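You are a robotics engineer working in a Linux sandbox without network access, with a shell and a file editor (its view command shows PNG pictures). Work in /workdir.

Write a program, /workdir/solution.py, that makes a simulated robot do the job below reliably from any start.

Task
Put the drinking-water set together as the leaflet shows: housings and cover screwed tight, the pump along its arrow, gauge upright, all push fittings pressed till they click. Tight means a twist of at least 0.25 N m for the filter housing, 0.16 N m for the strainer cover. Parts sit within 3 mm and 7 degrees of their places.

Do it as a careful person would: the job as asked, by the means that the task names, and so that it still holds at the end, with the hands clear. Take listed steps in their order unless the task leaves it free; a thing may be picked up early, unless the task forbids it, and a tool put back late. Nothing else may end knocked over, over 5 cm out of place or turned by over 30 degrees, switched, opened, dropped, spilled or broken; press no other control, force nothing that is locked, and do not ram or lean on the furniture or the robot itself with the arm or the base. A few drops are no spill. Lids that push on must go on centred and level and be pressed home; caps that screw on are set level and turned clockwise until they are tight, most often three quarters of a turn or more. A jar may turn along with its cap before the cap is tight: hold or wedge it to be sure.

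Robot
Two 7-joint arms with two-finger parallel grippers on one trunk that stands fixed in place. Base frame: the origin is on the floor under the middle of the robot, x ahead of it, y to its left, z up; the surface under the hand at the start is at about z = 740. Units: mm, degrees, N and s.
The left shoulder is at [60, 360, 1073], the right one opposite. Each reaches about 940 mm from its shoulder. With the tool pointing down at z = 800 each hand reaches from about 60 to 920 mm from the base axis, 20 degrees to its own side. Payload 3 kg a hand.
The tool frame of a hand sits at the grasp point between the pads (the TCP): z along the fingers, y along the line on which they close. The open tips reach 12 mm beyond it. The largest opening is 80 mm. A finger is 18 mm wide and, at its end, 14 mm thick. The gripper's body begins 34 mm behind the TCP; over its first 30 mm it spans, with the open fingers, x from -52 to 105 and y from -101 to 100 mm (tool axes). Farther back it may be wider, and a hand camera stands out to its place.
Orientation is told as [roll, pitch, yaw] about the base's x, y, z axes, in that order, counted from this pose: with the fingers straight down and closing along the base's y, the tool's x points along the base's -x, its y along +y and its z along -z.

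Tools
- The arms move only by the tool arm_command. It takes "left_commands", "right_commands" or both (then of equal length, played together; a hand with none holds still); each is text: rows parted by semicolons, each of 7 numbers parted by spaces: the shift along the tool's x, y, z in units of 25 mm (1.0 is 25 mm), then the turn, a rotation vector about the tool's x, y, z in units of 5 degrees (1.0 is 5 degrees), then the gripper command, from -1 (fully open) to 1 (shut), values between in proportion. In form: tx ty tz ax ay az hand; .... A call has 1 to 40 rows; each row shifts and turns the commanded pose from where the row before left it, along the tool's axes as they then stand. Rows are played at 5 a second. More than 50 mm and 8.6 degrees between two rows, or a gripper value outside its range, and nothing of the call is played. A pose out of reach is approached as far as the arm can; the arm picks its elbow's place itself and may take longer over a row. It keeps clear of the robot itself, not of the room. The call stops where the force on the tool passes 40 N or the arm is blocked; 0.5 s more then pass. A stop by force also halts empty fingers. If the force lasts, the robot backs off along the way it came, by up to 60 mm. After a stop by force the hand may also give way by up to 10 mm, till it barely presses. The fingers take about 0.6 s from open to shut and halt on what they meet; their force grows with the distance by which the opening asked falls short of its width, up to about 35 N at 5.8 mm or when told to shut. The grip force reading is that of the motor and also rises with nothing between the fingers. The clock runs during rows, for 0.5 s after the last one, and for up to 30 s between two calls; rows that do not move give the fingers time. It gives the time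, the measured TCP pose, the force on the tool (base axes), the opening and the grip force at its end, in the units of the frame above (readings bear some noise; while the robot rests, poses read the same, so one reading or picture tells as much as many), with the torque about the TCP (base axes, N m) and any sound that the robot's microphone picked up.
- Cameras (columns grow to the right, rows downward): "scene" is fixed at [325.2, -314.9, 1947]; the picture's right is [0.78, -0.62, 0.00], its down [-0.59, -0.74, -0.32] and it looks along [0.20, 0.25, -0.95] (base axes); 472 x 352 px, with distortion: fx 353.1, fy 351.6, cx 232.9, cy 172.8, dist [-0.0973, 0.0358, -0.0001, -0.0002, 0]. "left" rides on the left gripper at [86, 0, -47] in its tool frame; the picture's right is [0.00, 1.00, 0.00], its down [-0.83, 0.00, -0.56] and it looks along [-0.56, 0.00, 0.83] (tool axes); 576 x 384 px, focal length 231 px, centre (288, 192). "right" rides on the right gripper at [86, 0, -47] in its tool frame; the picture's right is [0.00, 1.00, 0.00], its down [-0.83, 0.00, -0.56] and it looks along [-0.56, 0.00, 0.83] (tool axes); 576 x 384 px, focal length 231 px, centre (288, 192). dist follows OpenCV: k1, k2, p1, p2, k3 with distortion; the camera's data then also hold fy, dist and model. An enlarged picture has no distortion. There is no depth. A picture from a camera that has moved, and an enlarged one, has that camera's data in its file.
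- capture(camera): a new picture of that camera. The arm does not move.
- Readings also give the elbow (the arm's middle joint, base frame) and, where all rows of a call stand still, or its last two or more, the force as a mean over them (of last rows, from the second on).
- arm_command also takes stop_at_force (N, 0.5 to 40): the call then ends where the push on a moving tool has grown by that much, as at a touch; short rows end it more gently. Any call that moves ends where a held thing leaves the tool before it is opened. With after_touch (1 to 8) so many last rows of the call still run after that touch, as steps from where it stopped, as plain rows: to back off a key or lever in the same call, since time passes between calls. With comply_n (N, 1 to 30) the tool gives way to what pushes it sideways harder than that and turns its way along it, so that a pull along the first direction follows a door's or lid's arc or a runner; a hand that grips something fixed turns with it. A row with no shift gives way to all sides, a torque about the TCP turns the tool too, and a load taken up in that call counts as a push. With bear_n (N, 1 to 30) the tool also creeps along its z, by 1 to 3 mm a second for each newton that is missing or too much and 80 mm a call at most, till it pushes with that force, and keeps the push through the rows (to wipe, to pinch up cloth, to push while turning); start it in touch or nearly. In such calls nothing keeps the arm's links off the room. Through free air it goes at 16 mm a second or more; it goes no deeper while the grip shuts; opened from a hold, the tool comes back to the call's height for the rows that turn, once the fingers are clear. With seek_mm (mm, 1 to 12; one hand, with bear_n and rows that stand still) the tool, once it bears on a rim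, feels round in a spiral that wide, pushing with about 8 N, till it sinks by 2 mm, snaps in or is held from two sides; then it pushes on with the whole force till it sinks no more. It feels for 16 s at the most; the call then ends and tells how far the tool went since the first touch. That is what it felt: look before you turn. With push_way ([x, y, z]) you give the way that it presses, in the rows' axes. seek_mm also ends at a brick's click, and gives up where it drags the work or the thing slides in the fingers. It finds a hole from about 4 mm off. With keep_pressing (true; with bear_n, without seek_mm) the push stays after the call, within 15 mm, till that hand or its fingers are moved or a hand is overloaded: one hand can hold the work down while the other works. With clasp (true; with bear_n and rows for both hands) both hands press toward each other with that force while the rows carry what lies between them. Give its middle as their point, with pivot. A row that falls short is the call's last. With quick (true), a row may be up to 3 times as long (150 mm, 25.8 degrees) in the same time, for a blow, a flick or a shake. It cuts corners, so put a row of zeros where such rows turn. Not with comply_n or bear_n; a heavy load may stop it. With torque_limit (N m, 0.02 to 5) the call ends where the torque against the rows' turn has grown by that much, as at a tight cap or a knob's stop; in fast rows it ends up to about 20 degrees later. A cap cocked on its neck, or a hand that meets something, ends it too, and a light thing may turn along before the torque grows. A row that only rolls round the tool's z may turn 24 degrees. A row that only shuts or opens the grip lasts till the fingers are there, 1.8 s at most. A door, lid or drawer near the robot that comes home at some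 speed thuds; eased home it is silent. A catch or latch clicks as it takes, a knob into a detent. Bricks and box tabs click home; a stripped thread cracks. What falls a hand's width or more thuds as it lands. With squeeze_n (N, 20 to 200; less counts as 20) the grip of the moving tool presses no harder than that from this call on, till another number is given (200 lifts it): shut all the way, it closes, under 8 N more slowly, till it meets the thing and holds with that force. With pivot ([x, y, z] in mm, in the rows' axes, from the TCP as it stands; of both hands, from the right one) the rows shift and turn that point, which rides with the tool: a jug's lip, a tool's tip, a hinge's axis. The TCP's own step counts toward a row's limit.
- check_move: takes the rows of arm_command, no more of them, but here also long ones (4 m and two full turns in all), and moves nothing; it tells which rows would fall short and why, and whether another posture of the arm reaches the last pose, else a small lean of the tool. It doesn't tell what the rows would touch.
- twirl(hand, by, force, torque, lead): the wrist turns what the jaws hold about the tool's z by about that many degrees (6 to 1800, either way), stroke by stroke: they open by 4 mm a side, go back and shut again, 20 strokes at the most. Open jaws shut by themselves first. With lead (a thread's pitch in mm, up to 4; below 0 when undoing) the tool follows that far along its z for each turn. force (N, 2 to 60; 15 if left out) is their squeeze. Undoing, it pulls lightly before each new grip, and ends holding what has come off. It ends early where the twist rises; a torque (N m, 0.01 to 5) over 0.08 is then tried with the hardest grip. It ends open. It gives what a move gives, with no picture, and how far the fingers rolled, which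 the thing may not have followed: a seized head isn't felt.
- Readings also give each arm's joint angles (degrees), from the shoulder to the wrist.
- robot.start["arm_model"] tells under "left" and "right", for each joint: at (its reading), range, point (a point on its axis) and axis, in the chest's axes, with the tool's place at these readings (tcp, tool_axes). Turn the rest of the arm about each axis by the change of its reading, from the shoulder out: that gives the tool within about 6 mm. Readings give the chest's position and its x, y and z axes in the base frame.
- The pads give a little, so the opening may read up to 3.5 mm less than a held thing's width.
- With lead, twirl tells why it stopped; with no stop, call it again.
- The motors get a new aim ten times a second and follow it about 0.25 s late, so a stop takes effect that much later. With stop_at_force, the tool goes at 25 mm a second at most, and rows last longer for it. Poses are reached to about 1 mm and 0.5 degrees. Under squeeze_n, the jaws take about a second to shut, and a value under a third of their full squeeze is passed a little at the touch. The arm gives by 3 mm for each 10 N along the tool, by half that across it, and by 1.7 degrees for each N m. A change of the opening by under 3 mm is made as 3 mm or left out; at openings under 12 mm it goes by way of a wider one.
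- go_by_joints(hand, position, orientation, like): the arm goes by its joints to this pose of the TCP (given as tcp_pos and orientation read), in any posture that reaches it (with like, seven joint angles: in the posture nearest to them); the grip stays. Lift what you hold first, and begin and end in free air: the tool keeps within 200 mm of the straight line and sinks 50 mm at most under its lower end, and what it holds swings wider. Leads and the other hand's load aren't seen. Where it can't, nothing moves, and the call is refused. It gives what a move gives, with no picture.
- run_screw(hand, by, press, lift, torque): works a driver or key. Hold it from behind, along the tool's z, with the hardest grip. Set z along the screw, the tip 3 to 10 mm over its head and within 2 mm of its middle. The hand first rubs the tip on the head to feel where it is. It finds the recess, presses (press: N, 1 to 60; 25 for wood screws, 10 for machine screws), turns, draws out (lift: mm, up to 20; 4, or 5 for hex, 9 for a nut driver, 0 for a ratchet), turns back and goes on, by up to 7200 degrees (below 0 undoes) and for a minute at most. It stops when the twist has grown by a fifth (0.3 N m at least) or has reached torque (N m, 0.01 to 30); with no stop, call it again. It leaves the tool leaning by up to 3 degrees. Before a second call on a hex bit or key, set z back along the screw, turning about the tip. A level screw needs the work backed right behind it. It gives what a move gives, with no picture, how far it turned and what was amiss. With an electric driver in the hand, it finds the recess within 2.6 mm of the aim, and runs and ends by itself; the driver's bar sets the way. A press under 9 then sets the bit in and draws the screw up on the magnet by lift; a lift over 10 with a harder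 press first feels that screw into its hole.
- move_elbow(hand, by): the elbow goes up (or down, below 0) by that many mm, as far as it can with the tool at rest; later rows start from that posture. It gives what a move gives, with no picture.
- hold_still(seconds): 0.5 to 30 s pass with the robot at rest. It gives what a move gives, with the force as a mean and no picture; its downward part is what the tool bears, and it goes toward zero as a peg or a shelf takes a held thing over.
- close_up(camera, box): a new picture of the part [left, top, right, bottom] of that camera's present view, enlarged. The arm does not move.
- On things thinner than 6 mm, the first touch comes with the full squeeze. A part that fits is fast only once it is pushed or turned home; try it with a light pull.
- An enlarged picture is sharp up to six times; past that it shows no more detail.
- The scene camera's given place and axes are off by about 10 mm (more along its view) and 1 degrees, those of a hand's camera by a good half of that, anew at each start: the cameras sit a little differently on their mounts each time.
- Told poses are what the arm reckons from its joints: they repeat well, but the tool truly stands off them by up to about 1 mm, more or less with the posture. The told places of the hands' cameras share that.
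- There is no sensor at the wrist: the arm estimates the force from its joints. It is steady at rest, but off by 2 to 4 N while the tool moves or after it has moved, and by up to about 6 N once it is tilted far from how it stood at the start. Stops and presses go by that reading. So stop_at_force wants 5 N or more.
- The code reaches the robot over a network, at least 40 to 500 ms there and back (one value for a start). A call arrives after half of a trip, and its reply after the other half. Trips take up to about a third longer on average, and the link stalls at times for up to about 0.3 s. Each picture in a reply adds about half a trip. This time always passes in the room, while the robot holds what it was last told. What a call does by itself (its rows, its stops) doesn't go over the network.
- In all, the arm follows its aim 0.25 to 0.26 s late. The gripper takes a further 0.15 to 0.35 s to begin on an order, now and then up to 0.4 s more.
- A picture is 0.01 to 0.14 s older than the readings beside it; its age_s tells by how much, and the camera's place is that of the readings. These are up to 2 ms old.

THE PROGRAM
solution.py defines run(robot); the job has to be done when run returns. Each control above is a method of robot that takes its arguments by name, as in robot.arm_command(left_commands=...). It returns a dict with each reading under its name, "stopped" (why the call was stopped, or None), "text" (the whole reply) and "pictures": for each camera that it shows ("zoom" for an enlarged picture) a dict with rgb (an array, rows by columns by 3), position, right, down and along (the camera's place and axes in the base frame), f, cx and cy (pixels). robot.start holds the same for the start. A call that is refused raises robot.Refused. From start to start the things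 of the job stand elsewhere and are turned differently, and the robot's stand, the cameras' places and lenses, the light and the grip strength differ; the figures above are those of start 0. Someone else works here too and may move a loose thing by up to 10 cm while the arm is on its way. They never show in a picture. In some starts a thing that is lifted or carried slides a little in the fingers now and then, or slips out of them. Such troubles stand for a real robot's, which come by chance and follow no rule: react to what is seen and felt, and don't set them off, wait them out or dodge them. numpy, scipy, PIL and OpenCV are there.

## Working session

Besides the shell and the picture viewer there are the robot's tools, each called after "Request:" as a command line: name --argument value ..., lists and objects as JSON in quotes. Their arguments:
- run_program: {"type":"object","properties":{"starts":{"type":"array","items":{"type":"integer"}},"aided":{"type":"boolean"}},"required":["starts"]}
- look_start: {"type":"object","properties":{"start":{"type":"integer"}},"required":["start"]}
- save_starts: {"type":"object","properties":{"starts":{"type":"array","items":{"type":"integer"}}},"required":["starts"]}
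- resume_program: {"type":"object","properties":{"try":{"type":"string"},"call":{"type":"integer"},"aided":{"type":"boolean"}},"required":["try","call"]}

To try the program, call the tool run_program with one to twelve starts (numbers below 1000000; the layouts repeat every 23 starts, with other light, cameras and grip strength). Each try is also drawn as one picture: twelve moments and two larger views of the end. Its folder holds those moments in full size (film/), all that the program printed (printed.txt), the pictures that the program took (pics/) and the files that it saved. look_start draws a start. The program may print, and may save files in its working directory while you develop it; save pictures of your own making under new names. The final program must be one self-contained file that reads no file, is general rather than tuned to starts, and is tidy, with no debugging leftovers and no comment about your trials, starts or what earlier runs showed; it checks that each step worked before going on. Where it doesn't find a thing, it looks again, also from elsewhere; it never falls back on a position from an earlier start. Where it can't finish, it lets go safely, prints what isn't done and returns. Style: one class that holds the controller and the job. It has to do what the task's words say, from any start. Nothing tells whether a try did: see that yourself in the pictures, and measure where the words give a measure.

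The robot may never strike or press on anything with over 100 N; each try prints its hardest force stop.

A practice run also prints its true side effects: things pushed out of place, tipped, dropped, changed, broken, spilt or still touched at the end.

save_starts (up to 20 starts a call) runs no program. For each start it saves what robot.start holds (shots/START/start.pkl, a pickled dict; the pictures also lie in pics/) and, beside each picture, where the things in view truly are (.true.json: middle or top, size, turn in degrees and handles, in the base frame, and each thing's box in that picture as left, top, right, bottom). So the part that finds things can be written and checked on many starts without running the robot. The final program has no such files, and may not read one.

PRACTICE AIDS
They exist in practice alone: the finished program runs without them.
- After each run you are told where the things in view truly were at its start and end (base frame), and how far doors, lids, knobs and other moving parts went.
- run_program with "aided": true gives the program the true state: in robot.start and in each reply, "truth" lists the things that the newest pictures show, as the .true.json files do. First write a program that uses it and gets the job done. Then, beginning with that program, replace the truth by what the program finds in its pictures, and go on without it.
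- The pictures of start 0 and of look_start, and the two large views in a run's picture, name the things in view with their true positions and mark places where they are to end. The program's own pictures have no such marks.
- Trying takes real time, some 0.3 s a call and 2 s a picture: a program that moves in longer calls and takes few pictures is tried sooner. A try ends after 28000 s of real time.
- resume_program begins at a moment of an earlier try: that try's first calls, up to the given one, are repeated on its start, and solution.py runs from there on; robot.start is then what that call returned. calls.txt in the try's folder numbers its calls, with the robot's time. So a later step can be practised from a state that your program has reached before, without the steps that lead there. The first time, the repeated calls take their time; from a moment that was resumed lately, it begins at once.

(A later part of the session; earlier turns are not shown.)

View /workdir/runs/083_start194/film.png

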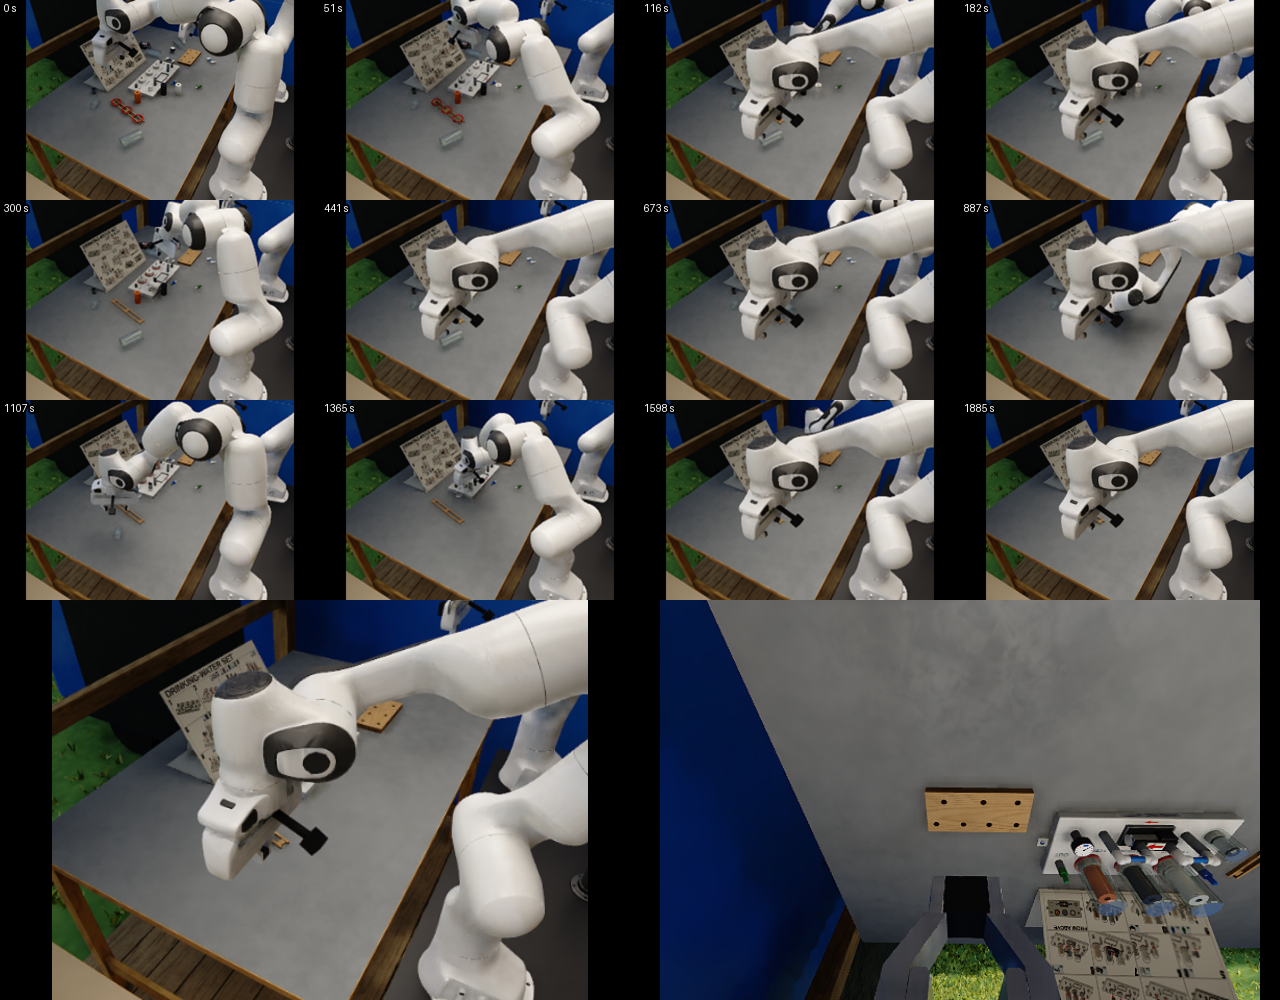

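```bash
cd /workdir && ls && wc -l src/*.py && ls dev && ls runs | tail -20
```

```text
__pycache__
dev
pics
runs
shots
solution.py
src
start0
    16 src/00_head.py
   194 src/10_geom.py
   234 src/20_models.py
   137 src/30_fit.py
   363 src/40_find.py
   115 src/50_arm.py
   366 src/60_room.py
   786 src/70_job.py
  2211 total
an.py
ask.pkl
ask.py
ba.py
base.py
brute.py
cal.pkl
calls.py
col.py
cups.py
dbg4.py
drops.py
e1.py
e2.py
e3.py
e4.py
ed.py
exp_base.py
extra_082.py
fm.py
found
gen.py
gt.pkl
hold.pkl
hold.py
inhand.py
lib.py
lm.py
margin.py
margin2.py
mc.py
mem.py
mk.py
mk.sh
mkask.py
mkhold.py
mkset.py
mkx.sh
mont.py
play.py
pm.py
reach.py
replay.py
resurvey.py
set.pkl
sim.py
sk.py
slips.py
src_071
src_076
src_078
src_080
src_083
src_083a
states
stops.py
tall.sh
tplay.py
tr.sh
trace.py
wrap.py
x_drop.py
x_rec.py
080_start178
080_start183
081_start162
081_start164
081_start179
082_start2
082_start22
082_start6
083_start184
083_start185
083_start186
083_start187
083_start188
083_start189
083_start190
083_start191
083_start192
083_start193
083_start194
083_start195
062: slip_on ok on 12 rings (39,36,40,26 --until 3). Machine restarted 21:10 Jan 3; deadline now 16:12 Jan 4
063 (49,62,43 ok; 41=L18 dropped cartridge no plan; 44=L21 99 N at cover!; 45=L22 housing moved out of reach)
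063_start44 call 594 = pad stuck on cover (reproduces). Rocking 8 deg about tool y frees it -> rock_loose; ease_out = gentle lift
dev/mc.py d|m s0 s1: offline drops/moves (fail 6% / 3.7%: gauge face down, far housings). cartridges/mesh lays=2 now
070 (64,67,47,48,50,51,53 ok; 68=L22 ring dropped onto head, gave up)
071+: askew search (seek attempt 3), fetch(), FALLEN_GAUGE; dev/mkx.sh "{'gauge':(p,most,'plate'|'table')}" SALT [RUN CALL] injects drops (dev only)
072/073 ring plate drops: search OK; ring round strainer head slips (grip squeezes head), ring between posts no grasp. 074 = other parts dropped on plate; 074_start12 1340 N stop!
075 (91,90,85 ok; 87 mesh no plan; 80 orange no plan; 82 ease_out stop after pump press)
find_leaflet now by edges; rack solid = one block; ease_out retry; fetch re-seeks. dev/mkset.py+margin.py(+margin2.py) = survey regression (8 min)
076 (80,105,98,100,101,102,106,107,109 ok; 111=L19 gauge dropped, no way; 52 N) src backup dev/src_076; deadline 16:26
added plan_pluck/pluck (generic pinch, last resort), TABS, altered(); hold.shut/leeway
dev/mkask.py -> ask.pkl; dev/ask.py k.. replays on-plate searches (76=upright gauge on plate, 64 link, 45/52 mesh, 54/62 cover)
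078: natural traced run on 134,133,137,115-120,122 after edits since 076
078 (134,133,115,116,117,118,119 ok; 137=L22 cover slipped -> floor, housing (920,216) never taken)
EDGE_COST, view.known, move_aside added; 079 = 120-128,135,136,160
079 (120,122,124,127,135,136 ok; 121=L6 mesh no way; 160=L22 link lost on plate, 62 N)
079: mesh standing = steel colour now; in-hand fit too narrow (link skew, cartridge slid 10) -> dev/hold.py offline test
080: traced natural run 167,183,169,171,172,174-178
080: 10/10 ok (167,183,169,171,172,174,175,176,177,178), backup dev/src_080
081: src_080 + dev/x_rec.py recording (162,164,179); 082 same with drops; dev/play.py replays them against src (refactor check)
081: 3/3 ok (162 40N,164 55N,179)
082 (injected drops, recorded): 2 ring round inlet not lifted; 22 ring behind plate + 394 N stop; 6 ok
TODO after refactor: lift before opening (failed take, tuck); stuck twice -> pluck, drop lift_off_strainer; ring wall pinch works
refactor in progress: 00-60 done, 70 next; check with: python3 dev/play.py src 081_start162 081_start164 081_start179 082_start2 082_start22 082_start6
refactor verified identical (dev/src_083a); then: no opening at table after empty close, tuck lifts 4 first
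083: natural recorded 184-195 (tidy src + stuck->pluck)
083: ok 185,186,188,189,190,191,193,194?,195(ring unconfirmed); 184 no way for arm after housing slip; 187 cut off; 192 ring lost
```

```bash
cd /workdir && cat src/00_head.py src/10_geom.py
```

```text
"""Puts the drinking-water set together as its leaflet shows.

Parts are found and measured by fitting their shapes to the hand cameras' pictures. A small planner
picks grasps, and regrasps on the table, that the arms reach without touching anything else.
Units are mm, degrees and N; poses are 4 x 4 matrices in the base frame.
"""
from collections import Counter
from functools import cache
from itertools import islice, product
from types import SimpleNamespace as Record

import cv2
import numpy as np
from scipy.optimize import least_squares
from scipy.spatial.transform import Rotation

# ---------------------------------------------------------------- poses

X, Y, Z = np.eye(3)
DOWN = np.diag([-1.0, 1.0, -1.0])
inverse = np.linalg.inv


def altered(record, **changes):
    return Record(**{**vars(record), **changes})


def turn(vector):
    """Rotation matrix (or matrices) of a rotation vector in degrees."""
    return Rotation.from_rotvec(np.radians(vector)).as_matrix()


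def turn_of(matrix):
    return np.degrees(Rotation.from_matrix(matrix).as_rotvec())


def pose(place=(0, 0, 0), axes=np.eye(3)):
    place, axes = np.asarray(place, float), np.asarray(axes, float)
    result = np.zeros(np.broadcast_shapes(place.shape[:-1], axes.shape[:-2]) + (4, 4))
    result[..., :3, :3], result[..., :3, 3], result[..., 3, 3] = axes, place, 1
    return result


def carry(frame, points):
    """Points of a frame (or of each of many frames) in the frame's parent."""
    points = np.asarray(points, float)
    place = frame[..., :3, 3] if points.ndim == 1 else frame[..., None, :3, 3]
    return points @ np.swapaxes(frame[..., :3, :3], -1, -2) + place


def shifted(frame, by):
    return pose(frame[..., :3, 3] + by, frame[..., :3, :3])


def nudge(step):
    """The small motion [shift, turn]."""
    return pose(step[:3], turn(step[3:6]))


def norm(vectors):
    return np.linalg.norm(vectors, axis=-1)


def unit(vectors):
    return vectors / np.maximum(norm(vectors), 1e-9)[..., None]


def angle_between(a, b):
    return np.degrees(np.arccos(np.clip(np.sum(unit(a) * unit(b), -1), -1, 1)))


def is_near(a, b, distance, angle):
    """Whether two poses differ by no more than a distance and an angle."""
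    return norm(a[:3, 3] - b[:3, 3]) <= distance and norm(turn_of(a[:3, :3].T @ b[:3, :3])) <= angle


def heading(vector):
    return np.degrees(np.arctan2(vector[..., 1], vector[..., 0]))


def wrap(angle):
    return (angle + 180) % 360 - 180


# ---------------------------------------------------------------- shapes

def rod(colour, radius, start, end, at=(0, 0), axis=2, taper=None, rims=(0, 1)):
    """A cylinder along a main axis; with taper, the radius at its end, a cone."""
    radii = radius, radius if taper is None else taper
    centre = np.insert(np.array(at, float), axis, (start + end) / 2)
    half = np.insert(np.full(2, float(max(radii))), axis, (end - start) / 2)
    ends = [circle(radii[i], np.insert(np.array(at, float), axis, (start, end)[i]), axis) for i in (0, 1)]
    return Record(colour=colour, centre=centre, half=half, axis=axis, radii=radii,
                  rims=[ends[i] for i in rims], corners=np.vstack(ends))


def block(colour, xs, ys, zs):
    low, high = np.array([xs, ys, zs], float).T
    corners = np.where(np.indices((2, 2, 2)).reshape(3, -1).T, high, low)
    return Record(colour=colour, centre=(low + high) / 2, half=(high - low) / 2, axis=None, corners=corners)


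def circle(radius, centre, axis=2, count=24):
    angles = np.linspace(0, 2 * np.pi, count, endpoint=False)
    return np.insert(radius * np.c_[np.cos(angles), np.sin(angles)], axis, 0, axis=1) + centre


def spot(colour, radius, centre, facing=1):
    """A round mark or hole on a level face."""
    return Record(colour=colour, corners=circle(radius, centre), facing=facing, round=True)


def patch(colour, corners, height):
    """A flat mark on an upper face."""
    corners = np.array([(x, y, height) for x, y in corners], float)
    return Record(colour=colour, corners=corners, facing=1, round=False)


def along_line(a, b, spacing):
    count = max(2, int(round(norm(b - a) / spacing)))
    return a + (np.arange(count)[:, None] + 0.5) / count * (b - a), np.tile(unit(b - a), (count, 1))


def along_circle(corners, spacing):
    centre = corners.mean(0)
    u, v = corners[0] - centre, corners[len(corners) // 4] - centre
    angles = np.linspace(0, 2 * np.pi, max(10, int(round(2 * np.pi * norm(u) / spacing))), endpoint=False)[:, None]
    return centre + np.cos(angles) * u + np.sin(angles) * v, unit(np.cos(angles) * v - np.sin(angles) * u)


def shape(solids, marks=(), spacing=2.0, clear=False):
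    """A rigid thing of solids and flat marks, with points and tangents along its fixed edges."""
    edges = []
    for solid in solids:
        if solid.axis is None:
            edges += [along_line(solid.corners[i], solid.corners[i | bit], spacing)
                      for i in range(8) for bit in (1, 2, 4) if not i & bit]
        else:
            edges += [along_circle(rim, spacing) for rim in solid.rims]
    for mark in marks:
        mark.bearer = np.argmin([distance_to([solid], mark.corners).max() for solid in solids])
        if mark.round:
            edges.append(along_circle(mark.corners, spacing))
        else:
            edges += [along_line(a, b, spacing) for a, b in zip(mark.corners, np.roll(mark.corners, 1, 0))]
    hull = np.vstack([solid.corners for solid in solids])
    low, high = hull.min(0), hull.max(0)
    return Record(solids=solids, marks=marks, spacing=spacing, clear=clear, hull=hull,
                  middle=(low + high) / 2, reach=norm(hull - (low + high) / 2).max(),
                  points=np.vstack([e[0] for e in edges]), tangents=np.vstack([e[1] for e in edges]))


def crossing(solid, starts, rays, shrink=0.0):
    """How far along each ray it enters a solid and how far it leaves it; it misses where the first is greater."""
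    starts, rays, half = starts - solid.centre, rays + 1e-7, np.maximum(solid.half - shrink, 0.05)
    a, b = (-half - starts) / rays, (half - starts) / rays
    enter, leave = np.minimum(a, b).max(-1), np.maximum(a, b).min(-1)
    if solid.axis is not None:
        s, d = np.delete(starts, solid.axis, -1), np.delete(rays, solid.axis, -1)
        square = (d * d).sum(-1)
        nearest = -(s * d).sum(-1) / square
        room = (min(solid.radii) - shrink) ** 2 - ((s + nearest[..., None] * d) ** 2).sum(-1)
        span = np.sign(room) * np.sqrt(np.abs(room) / square)
        enter, leave = np.maximum(enter, nearest - span), np.minimum(leave, nearest + span)
    return enter, leave


def hidden(solids, points, eye):
    """Which points have one of the solids between themselves and the eye."""
    result = np.zeros(len(points), bool)
    for solid in solids:
        enter, leave = crossing(solid, points, eye - points, 0.3)
        result |= np.maximum(enter, 0) < np.minimum(leave, 1)
    return result


def outline(model, eye):
    """Points and tangents of a shape's edges and of its round solids' flanks as seen from the eye."""
    points, tangents = [model.points], [model.tangents]
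    for solid in model.solids:
        if solid.axis is None or solid.half[solid.axis] < 0.9:
            continue
        axis = np.eye(3)[solid.axis]
        toward = (eye - solid.centre) * (1 - axis)
        cosine = np.mean(solid.radii) / max(norm(toward), 1e-6)
        if cosine < 0.9:
            for side in (-1, 1):
                out = cosine * unit(toward) + side * np.sqrt(1 - cosine ** 2) * np.cross(axis, unit(toward))
                line = along_line(solid.centre - axis * solid.half + solid.radii[0] * out,
                                  solid.centre + axis * solid.half + solid.radii[1] * out, model.spacing)
                points.append(line[0])
                tangents.append(line[1])
    return np.vstack(points), np.vstack(tangents)


def distance_to(solids, points):
    """Signed distance of points from the nearest of the solids."""
    result = np.full(points.shape[:-1], np.inf)
    for solid in solids:
        offset = np.abs(points - solid.centre)
        if solid.axis is None:
            excess = offset - solid.half
        else:
            u, v = (i for i in range(3) if i != solid.axis)
            excess = np.stack([np.hypot(offset[..., u], offset[..., v]) - max(solid.radii),
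                               offset[..., solid.axis] - solid.half[solid.axis]], -1)
        result = np.minimum(result, norm(np.maximum(excess, 0)) + np.minimum(excess.max(-1), 0))
    return result
```

```bash
cd /workdir && cat src/20_models.py src/30_fit.py
```

```text
# ---------------------------------------------------------------- the set

TABLE = 740.0
PLATE_TOP = TABLE + 23
# Places on the base plate, in its own frame.
BACK, FRONT = 42.0, -45.0
HEADS = [(BACK, 88.0), (BACK, 0.0), (BACK, -88.0)]
STRAINER, GAUGE_SOCKET, INLET, OUTLET = (FRONT, 137.0), (FRONT, -140.0), (BACK, 152.0), (BACK, -152.0)
RISERS = [(FRONT, 83.0), (FRONT, -83.0)]
THREAD_PITCH, RING_SQUASHED, RING_EASED = 3.0, 35.5, 50.0


def arrow(x, half, neck, barb, shaft, height):
    """A red arrow that points along -y."""
    side = [(x + barb, -neck), (x + shaft, -neck), (x + shaft, half)]
    return patch("red", [(x, -half)] + side + [(2 * x - u, v) for u, v in side[::-1]], height)


def plate_shape():
    """The base plate: origin in the middle of its top, x away from the robot."""
    solids = [block("white", (-84.5, 84.5), (-179.3, 179.3), (-23, 0))]
    marks = []
    for at in HEADS:
        solids += [rod("white", 21, 0, 21, at), rod("white", 5, 21, 36, at, rims=()),
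                   rod("white", 5, 36, 39, at, taper=3, rims=(1,))]
    solids += [rod("white", 13.9, 0, 12.6, STRAINER), rod("white", 8, 12.6, 24, STRAINER, rims=()),
               rod("white", 8, 24, 27, STRAINER, taper=6.2, rims=(1,))]
    for at, height in ((INLET, 20), (OUTLET, 20), (GAUGE_SOCKET, 20), (RISERS[0], 50), (RISERS[1], 50)):
        solids.append(rod("grey", 8.8, 0, height, at))
        marks.append(spot("black", 4.8, (*at, height)))
    for side in (-1, 1):
        solids += [block("grey", sorted((FRONT + side * 23, FRONT + side * 26)), (-47, 47), (0, 8)),
                   block("grey", (FRONT - 23, FRONT + 23), sorted((side * 44, side * 47)), (0, 8))]
    return shape(solids, marks, 3.0)


def tube_shape(colour, radius, bore, height, side=None, hole="black"):
    solids = [rod(side or colour, radius, 0, height)]
    marks = [spot(colour, radius, (0, 0, height)), spot(colour, radius, (0, 0, 0), -1)] if side else []
    return shape(solids, marks + [spot(hole, bore, (0, 0, height)), spot(hole, bore, (0, 0, 0), -1)])


def mesh_shape():
    solids = [rod("black", 11.4, 0, 3, rims=(0,)), rod("steel", 11.4, 3, 31, rims=()),
              rod("black", 11.4, 31, 34, rims=(1,))]
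    return shape(solids, [spot("black", 8.8, (0, 0, 34)), spot("black", 8.8, (0, 0, 0), -1)])


def cup_shape(radius, bore, height):
    """A clear housing or cover: origin in the middle of its mouth."""
    return shape([rod("clear", radius, 0, height - 2.3),
                  rod("clear", radius, height - 2.3, height, taper=radius - 3.6, rims=(1,)),
                  rod("clear", bore, 0, height - 4.9)], clear=True)


def stem(at=(0, 0)):
    """The part of a push fitting that goes into a socket."""
    return [rod("white", 3.3, 0, 2.2, at, taper=4.6), rod("white", 4.6, 2.2, 14, at, rims=(1,))]


def pump_shape():
    solids = [block("black", (-22, 22), (-43, 43), (0, 4)), block("black", (-17.5, 17.5), (10, 42), (4, 30)),
              rod("grey", 13, -40, 10, (0, 19.5), axis=1), block("black", (-11, 11), (-40, 40), (29, 36))]
    solids += [rod("grey", 9, 36, 50, (0, y)) for y in (-28, 28)]
    marks = [spot("black", 4.9, (0, y, 50)) for y in (-28, 28)]
    marks += [patch("white", [(-9.3, -17.3), (9.3, -17.3), (9.3, 17.3), (-9.3, 17.3)], 36),
              arrow(0, 15.4, 1.8, 8.1, 2.5, 36)]
    return shape(solids, marks)


def link_shape():
    solids = [rod("blue", 5, -13.4, 13.4, (0, 30), axis=1, rims=())]
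    for side in (-1, 1):
        at = (0, side * 27.5)
        solids += stem(at)
        solids += [rod("white", 8, 14, 36.7, at), rod("white", 8, 36.7, 39, at, taper=5.5, rims=(1,)),
                   rod("white", 7.5, *sorted((side * 13.4, side * 27.5)), (0, 30), axis=1, rims=(int(side < 0),))]
    return shape(solids, spacing=1.5)


def tail_shape(colour):
    barbs = [rod(colour, 5.5, z, z + 5, taper=4.4) for z in (32, 37, 42)]
    return shape(stem() + [rod(colour, 9, 14, 28), rod(colour, 4.4, 28, 32, rims=(0,))] + barbs, spacing=1.0)


def gauge_shape(marked):
    solids = stem() + [rod("grey", 7, 14, 22.5), rod("black", 19, 22.5, 37.5),
                       rod("black", 19, 37.5, 39, taper=17.1, rims=())]
    marks = [spot("white", 17.1, (0, 0, 39)), spot("black", 2, (0, 0, 39))]
    if marked:
        marks += [patch("blue", [(-15.2, -4.8), (-10.2, -4.8), (-10.2, 4.8), (-15.2, 4.8)], 39),
                  patch("black", [(0.4, 0.4), (-0.4, -0.4), (-11.2, 10.6), (-10.6, 11.2)], 39)]
    return shape(solids, marks, 1.2)


def finger_solids(opening, margin=0.0):
    """The two fingers in the tool's frame."""
    pieces = ((9, 0, 14, -8, 12), (10, 2, 21, -22, -8), (11, 7, 27, -36, -22))
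    return [block("hand", (-width - margin, width + margin),
                  sorted((side * (opening / 2 + inner - margin), side * (opening / 2 + outer + margin))),
                  (back - margin, front + margin))
            for side in (-1, 1) for width, inner, outer, back, front in pieces]


def grasps(width, opening, ways, offset=0.0, turns=(0,), roll=0, cost=0.0, at=(0, 0, 0), soft=False):
    """Tool poses in a part's frame. ways: leans from the part's axis, each with the TCP's height on that axis.

    From leans of 35 degrees on, the TCP stands off the axis, so that the fingertips clear the table when the part lies.
    Each also tells how far the jaws are shut, how far their reading may then be off the width, and where they let go.
    """
    frames = [pose(at, turn(spin * Z))
              @ pose((-offset * (lean > 35), 0, height), turn(-lean * Y) @ DOWN @ turn((flip + roll) * Z))
              for lean, height in ways for spin in turns for flip in (0, 180)]
    shut, leeway, slack = (RING_SQUASHED, 20.0, 30) if soft else (0.0, 4.5, 10)
    return [Record(frame=frame, width=width, opening=opening, shut=shut, leeway=leeway,
                   release=min(width + slack, opening), cost=cost) for frame in frames]


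def kind(name, model, rests, spins=1, level=TABLE, solids=None, holds=(), lays=1, squeeze=200, presses=(), twin=None):
    """A sort of thing.

    rests: the ways it can lie, the usual one first; lays: how many of them it may be put down in;
    spins: how often it repeats about its z; level: what it is expected on; holds: its grasps;
    presses: the points by which it is pressed home; twin: an axis about which it looks much the same after half a turn.
    Its record also tells, as plain, the share of its edges that has to show for it to count as seen.
    """
    twin = None if twin is None else pose(model.middle, turn(180 * twin)) @ pose(-model.middle)
    return Record(name=name, shape=model, rests=rests, spins=spins, level=level, solids=solids or model.solids,
                  holds=holds, lays=lays, squeeze=squeeze, presses=presses, twin=twin,
                  plain=0.22 if model.clear else 0.3)


PLATE = plate_shape()
UPRIGHT, LYING, OVERTURNED = np.eye(3), turn(90 * Y), turn(180 * Y)
ROUND = 24

BASE = kind("base plate", PLATE, [UPRIGHT],
            solids=PLATE.solids + [block("white", (-12.5, 12.5), (-201.5, 201.5), (-23, -20))]
            + [rod("grey", 5, -20, -17, (0, y)) for y in (-190.5, 190.5)])
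LEAFLET = kind("leaflet", shape([block("paper", (0, 1), (-211, 211), (0, 302))], spacing=6), [turn(30 * Y)],
               solids=[block("paper", (-2, 150), (-216, 216), (-2, 306))])
BOARD = kind("board", shape([block("wood", (-48.5, 48.5), (-101.5, 101.5), (0, 17))], spacing=4), [UPRIGHT], 2)
RACK = kind("rack", shape([block("wood", (-123, 123), ys, (0, 8)) for ys in ((-15, -9), (9, 15))], spacing=4),
            [UPRIGHT], 2, solids=[block("wood", (-123, 123), (-15, 15), (0, 8))])

RING = kind("seal ring", tube_shape("red", 29, 22.8, 5, hole="grey"), [UPRIGHT], ROUND, TABLE + 8,
            holds=grasps(42, 72, [(0, 6.2)], soft=True)
            + grasps(42, 72, [(15, 8), (30, 9), (44, 9)], cost=1.5, soft=True)
            + grasps(42, 72, [(0, 13.6), (15, 15.5)], cost=7, soft=True)
            + grasps(42, 63, [(0, 10), (0, 14.2), (15, 16.1), (30, 17.1)], cost=12, soft=True))
RING_WALL = Record(solids=[rod("red", 3.1, 0, 5, at[:2]) for at in circle(25.9, (0, 0, 0), count=40)])
CARTRIDGES = [kind(colour + " cartridge", tube_shape(colour, 17, 5.56, 70, side), [UPRIGHT, LYING], ROUND,
                   lays=2, squeeze=20,
                   holds=grasps(34, 54, [(0, 55), (15, 55), (30, 55), (45, 54), (58, 52), (90, 35)])
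                   + grasps(34, 43, [(0, 60), (20, 62), (45, 60), (90, 35), (125, 16)], 4, cost=2))
              for colour, side in (("white", "pale"), ("black", None), ("orange", None))]
HOUSING = kind("filter housing", cup_shape(27.5, 23, 105), [LYING, UPRIGHT, OVERTURNED], ROUND, lays=2, twin=X,
               holds=grasps(55, 78, [(0, 88), (20, 88), (42, 86), (55, 84), (90, 52)])
               + grasps(55, 66, [(42, 86), (65, 80), (90, 52), (90, 25), (90, 80), (115, 25), (138, 19)], 6, cost=2))
MESH = kind("strainer mesh", mesh_shape(), [UPRIGHT, LYING], ROUND, lays=2, squeeze=20,
            holds=grasps(23, 44, [(0, 27), (15, 28), (30, 29), (45, 26), (90, 17)], 5.5)
            + grasps(23, 31, [(0, 36), (20, 37), (45, 31), (90, 17), (130, 10)], 5.5, cost=2))
COVER = kind("strainer cover", cup_shape(20, 15, 56), [LYING, UPRIGHT, OVERTURNED], ROUND, lays=2, twin=X,
             holds=grasps(40, 62, [(0, 46), (20, 44), (42, 42), (55, 40), (90, 28)])
             + grasps(40, 50, [(42, 42), (65, 36), (90, 28), (115, 20), (138, 14)], 6, cost=2)
             + grasps(56, 70, [(90, 28)], 13, roll=90, cost=3))
PUMP = kind("pump", pump_shape(), [UPRIGHT, turn(99 * Y), turn(-99 * Y)], presses=[(0, 0, 36)], twin=Z,
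            holds=grasps(74, 80, [(0, 49.5)]) + grasps(74, 80, [(15, 51), (30, 52), (48, 52)], 7, (0, 180), cost=0.5)
            + grasps(22, 48, [(0, 42), (15, 43), (30, 44)], turns=(90, -90), cost=2)
            + grasps(18, 40, [(48, 52)], 6, range(0, 181, 30), cost=5, at=(0, -28, 0))
            + grasps(18, 40, [(48, 52)], 6, range(180, 361, 30), cost=5, at=(0, 28, 0)))
LINK = kind("link pipe", link_shape(), [LYING, UPRIGHT, OVERTURNED], 2,
            presses=[(0, 0, 35), (0, 27.5, 39), (0, -27.5, 39)],
            holds=grasps(71, 80, [(0, 30), (40, 28), (48, 28), (56, 28), (72, 27), (108, 24), (130, 23)], 9)
            + grasps(71, 80, [(90, 26)], 6)
            + grasps(12, 28, [(90, 30)], 6, roll=90, cost=2)
            + grasps(12, 28, [(90, 30)], 10, turns=(-35, -18, 18, 35), roll=90, cost=3))
TAILS = [kind(colour + " hose tail", tail_shape(colour), [LYING, UPRIGHT, OVERTURNED], ROUND, presses=[(0, 0, 47)],
              holds=grasps(18, 40, [(0, 30), (40, 25), (48, 25), (56, 25), (72, 23), (108, 20), (130, 19)], 8)
              + grasps(18, 40, [(90, 21)], 5)
              + grasps(18, 26, [(45, 25), (90, 21), (130, 19)], 8, cost=2)
              + grasps(47, 60, [(90, 23.5)], 9, roll=90, cost=3))
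         for colour in ("blue", "green")]
GAUGE = kind("gauge", gauge_shape(True), [UPRIGHT, OVERTURNED, turn(55 * Y), LYING], presses=[(0, 0, 39)],
             holds=grasps(38, 58, [(0, 33)], turns=range(0, 180, 15))
             + grasps(38, 58, [(18, 34), (34, 35), (50, 35)], turns=range(0, 360, 20), cost=0.3))
# A gauge that has fallen over is stood in its socket whichever way its label faces, and taken again from there.
FALLEN_GAUGE = kind("gauge", gauge_shape(False), GAUGE.rests[::-1], ROUND, lays=2,
                    holds=grasps(38, 58, [(0, 33), (18, 34), (34, 35), (50, 35)], 3)
                    + grasps(38, 50, [(40, 35), (55, 33), (72, 31), (90, 30)], 3, cost=2)
                    + grasps(38, 50, [(115, 22), (130, 21), (145, 21)], 3, cost=2))


def fitting(sort, at, seat, entry, finish=None, torque=0.0, release=None):
    """A step of the leaflet; finish names how the part is made fast.

    Heights of the part's foot over the plate: at home (seat), at first contact (entry), where it is let go (release)
    and where it then comes to rest (landing).
    """
    release = seat if release is None else release
    return Record(sort=sort, at=at, seat=seat, entry=entry, finish=finish, torque=torque, release=release,
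                  landing={"screw": release, "press": release - 1}.get(finish, seat),
                  turns=360 * (release - seat) / THREAD_PITCH)


STEPS = [altered(step, number=number) for number, step in enumerate([
    *(fitting(RING, HEADS[i], 0, 39, "tuck", release=16) for i in (2, 0, 1)),
    *(fitting(sort, at, 21, 39) for sort, at in zip(CARTRIDGES, HEADS)),
    *(fitting(HOUSING, at, 6, 91, "screw", torque=0.5, release=15) for at in HEADS),
    fitting(MESH, STRAINER, 15, 27),
    fitting(COVER, STRAINER, 1, 49, "screw", torque=0.35, release=10),
    fitting(PUMP, (FRONT, 0), 1, 8, "press", release=2),
    *(fitting(LINK, (FRONT, y), 37, 52, "press", release=41) for y in (55.5, -55.5)),
    *(fitting(sort, at, 6, 20, "press", release=10) for sort, at in zip(TAILS, (INLET, OUTLET))),
    fitting(GAUGE, GAUGE_SOCKET, 6, 20, "press", release=10),
])]


def last_step(sort):
    return [step for step in STEPS if step.sort.name == sort.name][-1]


def middle_of(thing):
    return carry(thing.frame, thing.sort.shape.middle)


def hull_of(thing):
    return carry(thing.frame, thing.sort.shape.hull)


def blockers_of(things):
    return [(thing.sort.solids, thing.frame) for thing in things]


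# ---------------------------------------------------------------- fitting shapes to edges

TONES = np.array([[0.30, 0.59, 0.11], [0.9, -0.75, -0.15], [-0.3, -0.6, 0.9]], np.float32)


def make_view(picture, mount):
    """A picture with its camera's pose, corrected by the mount's error."""
    axes = np.array([picture["right"], picture["down"], picture["along"]]).T
    told = pose(picture["position"], Rotation.from_matrix(axes).as_matrix())
    rgb = np.asarray(picture["rgb"], np.float32)
    return Record(told=told, camera=told @ mount, f=picture["f"], centre=np.array([picture["cx"], picture["cy"]]) - 0.5,
                  rgb=rgb, tones=cv2.GaussianBlur(rgb @ TONES.T, (0, 0), 0.7), blockers=[], known=[])


def pixels(view, points, camera=None):
    camera = view.camera if camera is None else camera
    local = (points - camera[:3, 3]) @ camera[:3, :3]
    return view.centre + view.f * local[..., :2] / np.maximum(local[..., 2:], 1)


def on_level(view, spots, height):
    """Where the rays through pixels meet a level."""
    spots = (np.asarray(spots, float) - view.centre) / view.f
    rays = np.concatenate([spots, np.ones_like(spots[..., :1])], -1) @ view.camera[:3, :3].T
    eye = view.camera[:3, 3]
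    return eye + rays * (height - eye[2]) / np.minimum(rays[..., 2:], -1e-3)


def in_picture(view, spots, border=3):
    return np.all((spots > border) & (spots < np.array(view.rgb.shape[1::-1]) - 1 - border), -1)


def blocked(view, points):
    """Which points lie behind one of the view's blockers (solids and their pose)."""
    result = np.zeros(len(points), bool)
    for solids, frame in view.blockers:
        back = inverse(frame)
        result |= hidden(solids, carry(back, points), carry(back, view.camera[:3, 3]))
    return result


def seen_edges(view, model, frame):
    """The visible edge points of a shape at a pose, with their pixels and normals in the picture."""
    eye = carry(inverse(frame), view.camera[:3, 3])
    points, tangents = outline(model, eye)
    spots = pixels(view, carry(frame, points))
    along = pixels(view, carry(frame, points + 0.1 * tangents)) - spots
    scale = view.f / norm(points - eye)
    keep = in_picture(view, spots) & (norm(along) > 0.03 * scale)
    if not model.clear:
        keep[keep] = ~hidden(model.solids, points[keep], eye)
    keep[keep] = ~blocked(view, carry(frame, points[keep]))
    return Record(points=points[keep], spots=spots[keep], normals=unit(along[keep])[:, ::-1] * (1, -1),
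                  scale=view.f / norm(model.middle - eye))


def find_steps(view, edges, span, contrast):
    """For each edge point the offsets (mm) and weights of the clearest colour steps along its normal."""
    stride = max(0.5, span * edges.scale / 40)
    offsets = np.arange(-span * edges.scale - 3 * stride - 2, span * edges.scale + 3 * stride + 2, stride)
    line = edges.spots[:, None] + offsets[:, None] * edges.normals[:, None]
    profile = 0
    for side in (-2, -1, 0, 1, 2):
        grid = (line + side * max(0.7, stride) * edges.normals[:, None, ::-1] * (1, -1)).astype(np.float32)
        profile = profile + cv2.remap(view.tones, grid, None, cv2.INTER_LINEAR, borderMode=cv2.BORDER_REPLICATE) / 5
    gap = max(1, int(round(1 / stride)))
    slope = norm(profile[:, 2 * gap:] - profile[:, :-2 * gap])
    before, here, after = slope[:, :-2], slope[:, 1:-1], slope[:, 2:]
    peaks = np.where((here > before) & (here >= after), here, 0)
    fine = 0.5 * (before - after) / np.minimum(before - 2 * here + after, -1e-6)
    places = (offsets[gap + 1:-gap - 1] + stride * np.clip(fine, -1, 1)) / edges.scale
    best = np.argsort(-peaks, 1)[:, :5]
    strength = np.take_along_axis(peaks, best, 1) / np.clip(profile[..., :1].mean(1) / 100, 0.45, 1)
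    return np.take_along_axis(places, best, 1), strength ** 2 / (strength ** 2 + contrast ** 2)


def agreement(places, weights, offsets, width):
    return weights * np.exp(-0.5 * ((places - offsets[..., None]) / width) ** 2)


def linearised(view, model, arrange, values, spread, span, contrast):
    """For the seen edge points: how the parameters move them, their colour steps, and half a pixel in mm."""
    frame, camera = arrange(values, view)
    edges = seen_edges(altered(view, camera=camera), model, frame)
    if len(edges.points) < 4:
        return None
    rates = []
    for step in np.diag(spread):
        frame, camera = arrange(values + 1e-3 * step, view)
        moved = pixels(view, carry(frame, edges.points), camera) - edges.spots
        rates.append((moved * edges.normals).sum(1) / edges.scale * 1e3)
    return np.array(rates).T, *find_steps(view, edges, span, contrast), np.full(len(edges.points), 0.5 / edges.scale)


def fit_edges(views, model, arrange, spread, spans=(6, 3, 1.5), contrast=12.0, guesses=300, start=None):
    """Finds the parameters at which a shape's edges lie on colour steps in all views.

    arrange(parameters, view) gives the shape's pose and the camera's; the parameters are expected
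    within their spread of zero. Returns them and the share of edges that agree.
    """
    spread, random = np.asarray(spread, float), np.random.default_rng(0)
    values, score = np.zeros(len(spread)) if start is None else start, 0.0
    for stage, span in enumerate(spans):
        seen = list(filter(None, (linearised(view, model, arrange, values, spread, span, contrast) for view in views)))
        if not seen:
            break
        rates, places, weights, floor = (np.concatenate(parts) for parts in zip(*seen))
        so_far, change = values / spread, np.zeros(len(spread))
        if stage == 0 and guesses:
            samples = random.normal(size=(guesses, len(spread))) * random.uniform(0, 1.3, (guesses, 1))
            some = slice(None, None, max(1, len(rates) // 400))
            marks = agreement(places[some], weights[some], samples @ rates[some].T, span / 5).max(2).mean(1)
            change = samples[np.argmax(marks - 0.004 * (samples ** 2).sum(1))]
        for width in np.geomspace(span / 4, span / 8, 8):
            width = np.hypot(width, floor)
            likely = agreement(places, weights, rates @ change, width[:, None])
            share = likely / (likely.sum(1, keepdims=True) + 0.25)
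            trust = 0.15 / width ** 2
            matrix = rates.T @ (rates * (trust * share.sum(1))[:, None]) + np.eye(len(spread))
            change = np.linalg.solve(matrix, rates.T @ (trust * (share * places).sum(1)) - so_far)
        values = values + change * spread
        score = agreement(places, weights, rates @ change, np.hypot(0.3, floor)[:, None]).max(1).mean()
    return Record(values=values, score=score)


def fit_pose(views, model, frame, spread, axes=None, pivot=None, **options):
    """Fits a shape's pose near a guess; spread is for shifts and turns along the axes, about the pivot."""
    centre = pose(carry(frame, model.middle) if pivot is None else pivot, np.eye(3) if axes is None else axes)
    local = inverse(centre) @ frame

    def arrange(values, view):
        return centre @ nudge(values) @ local, view.camera

    fit = fit_edges(views, model, arrange, np.maximum(spread, 1e-3), **options)
    return altered(fit, frame=centre @ nudge(fit.values) @ local)
```

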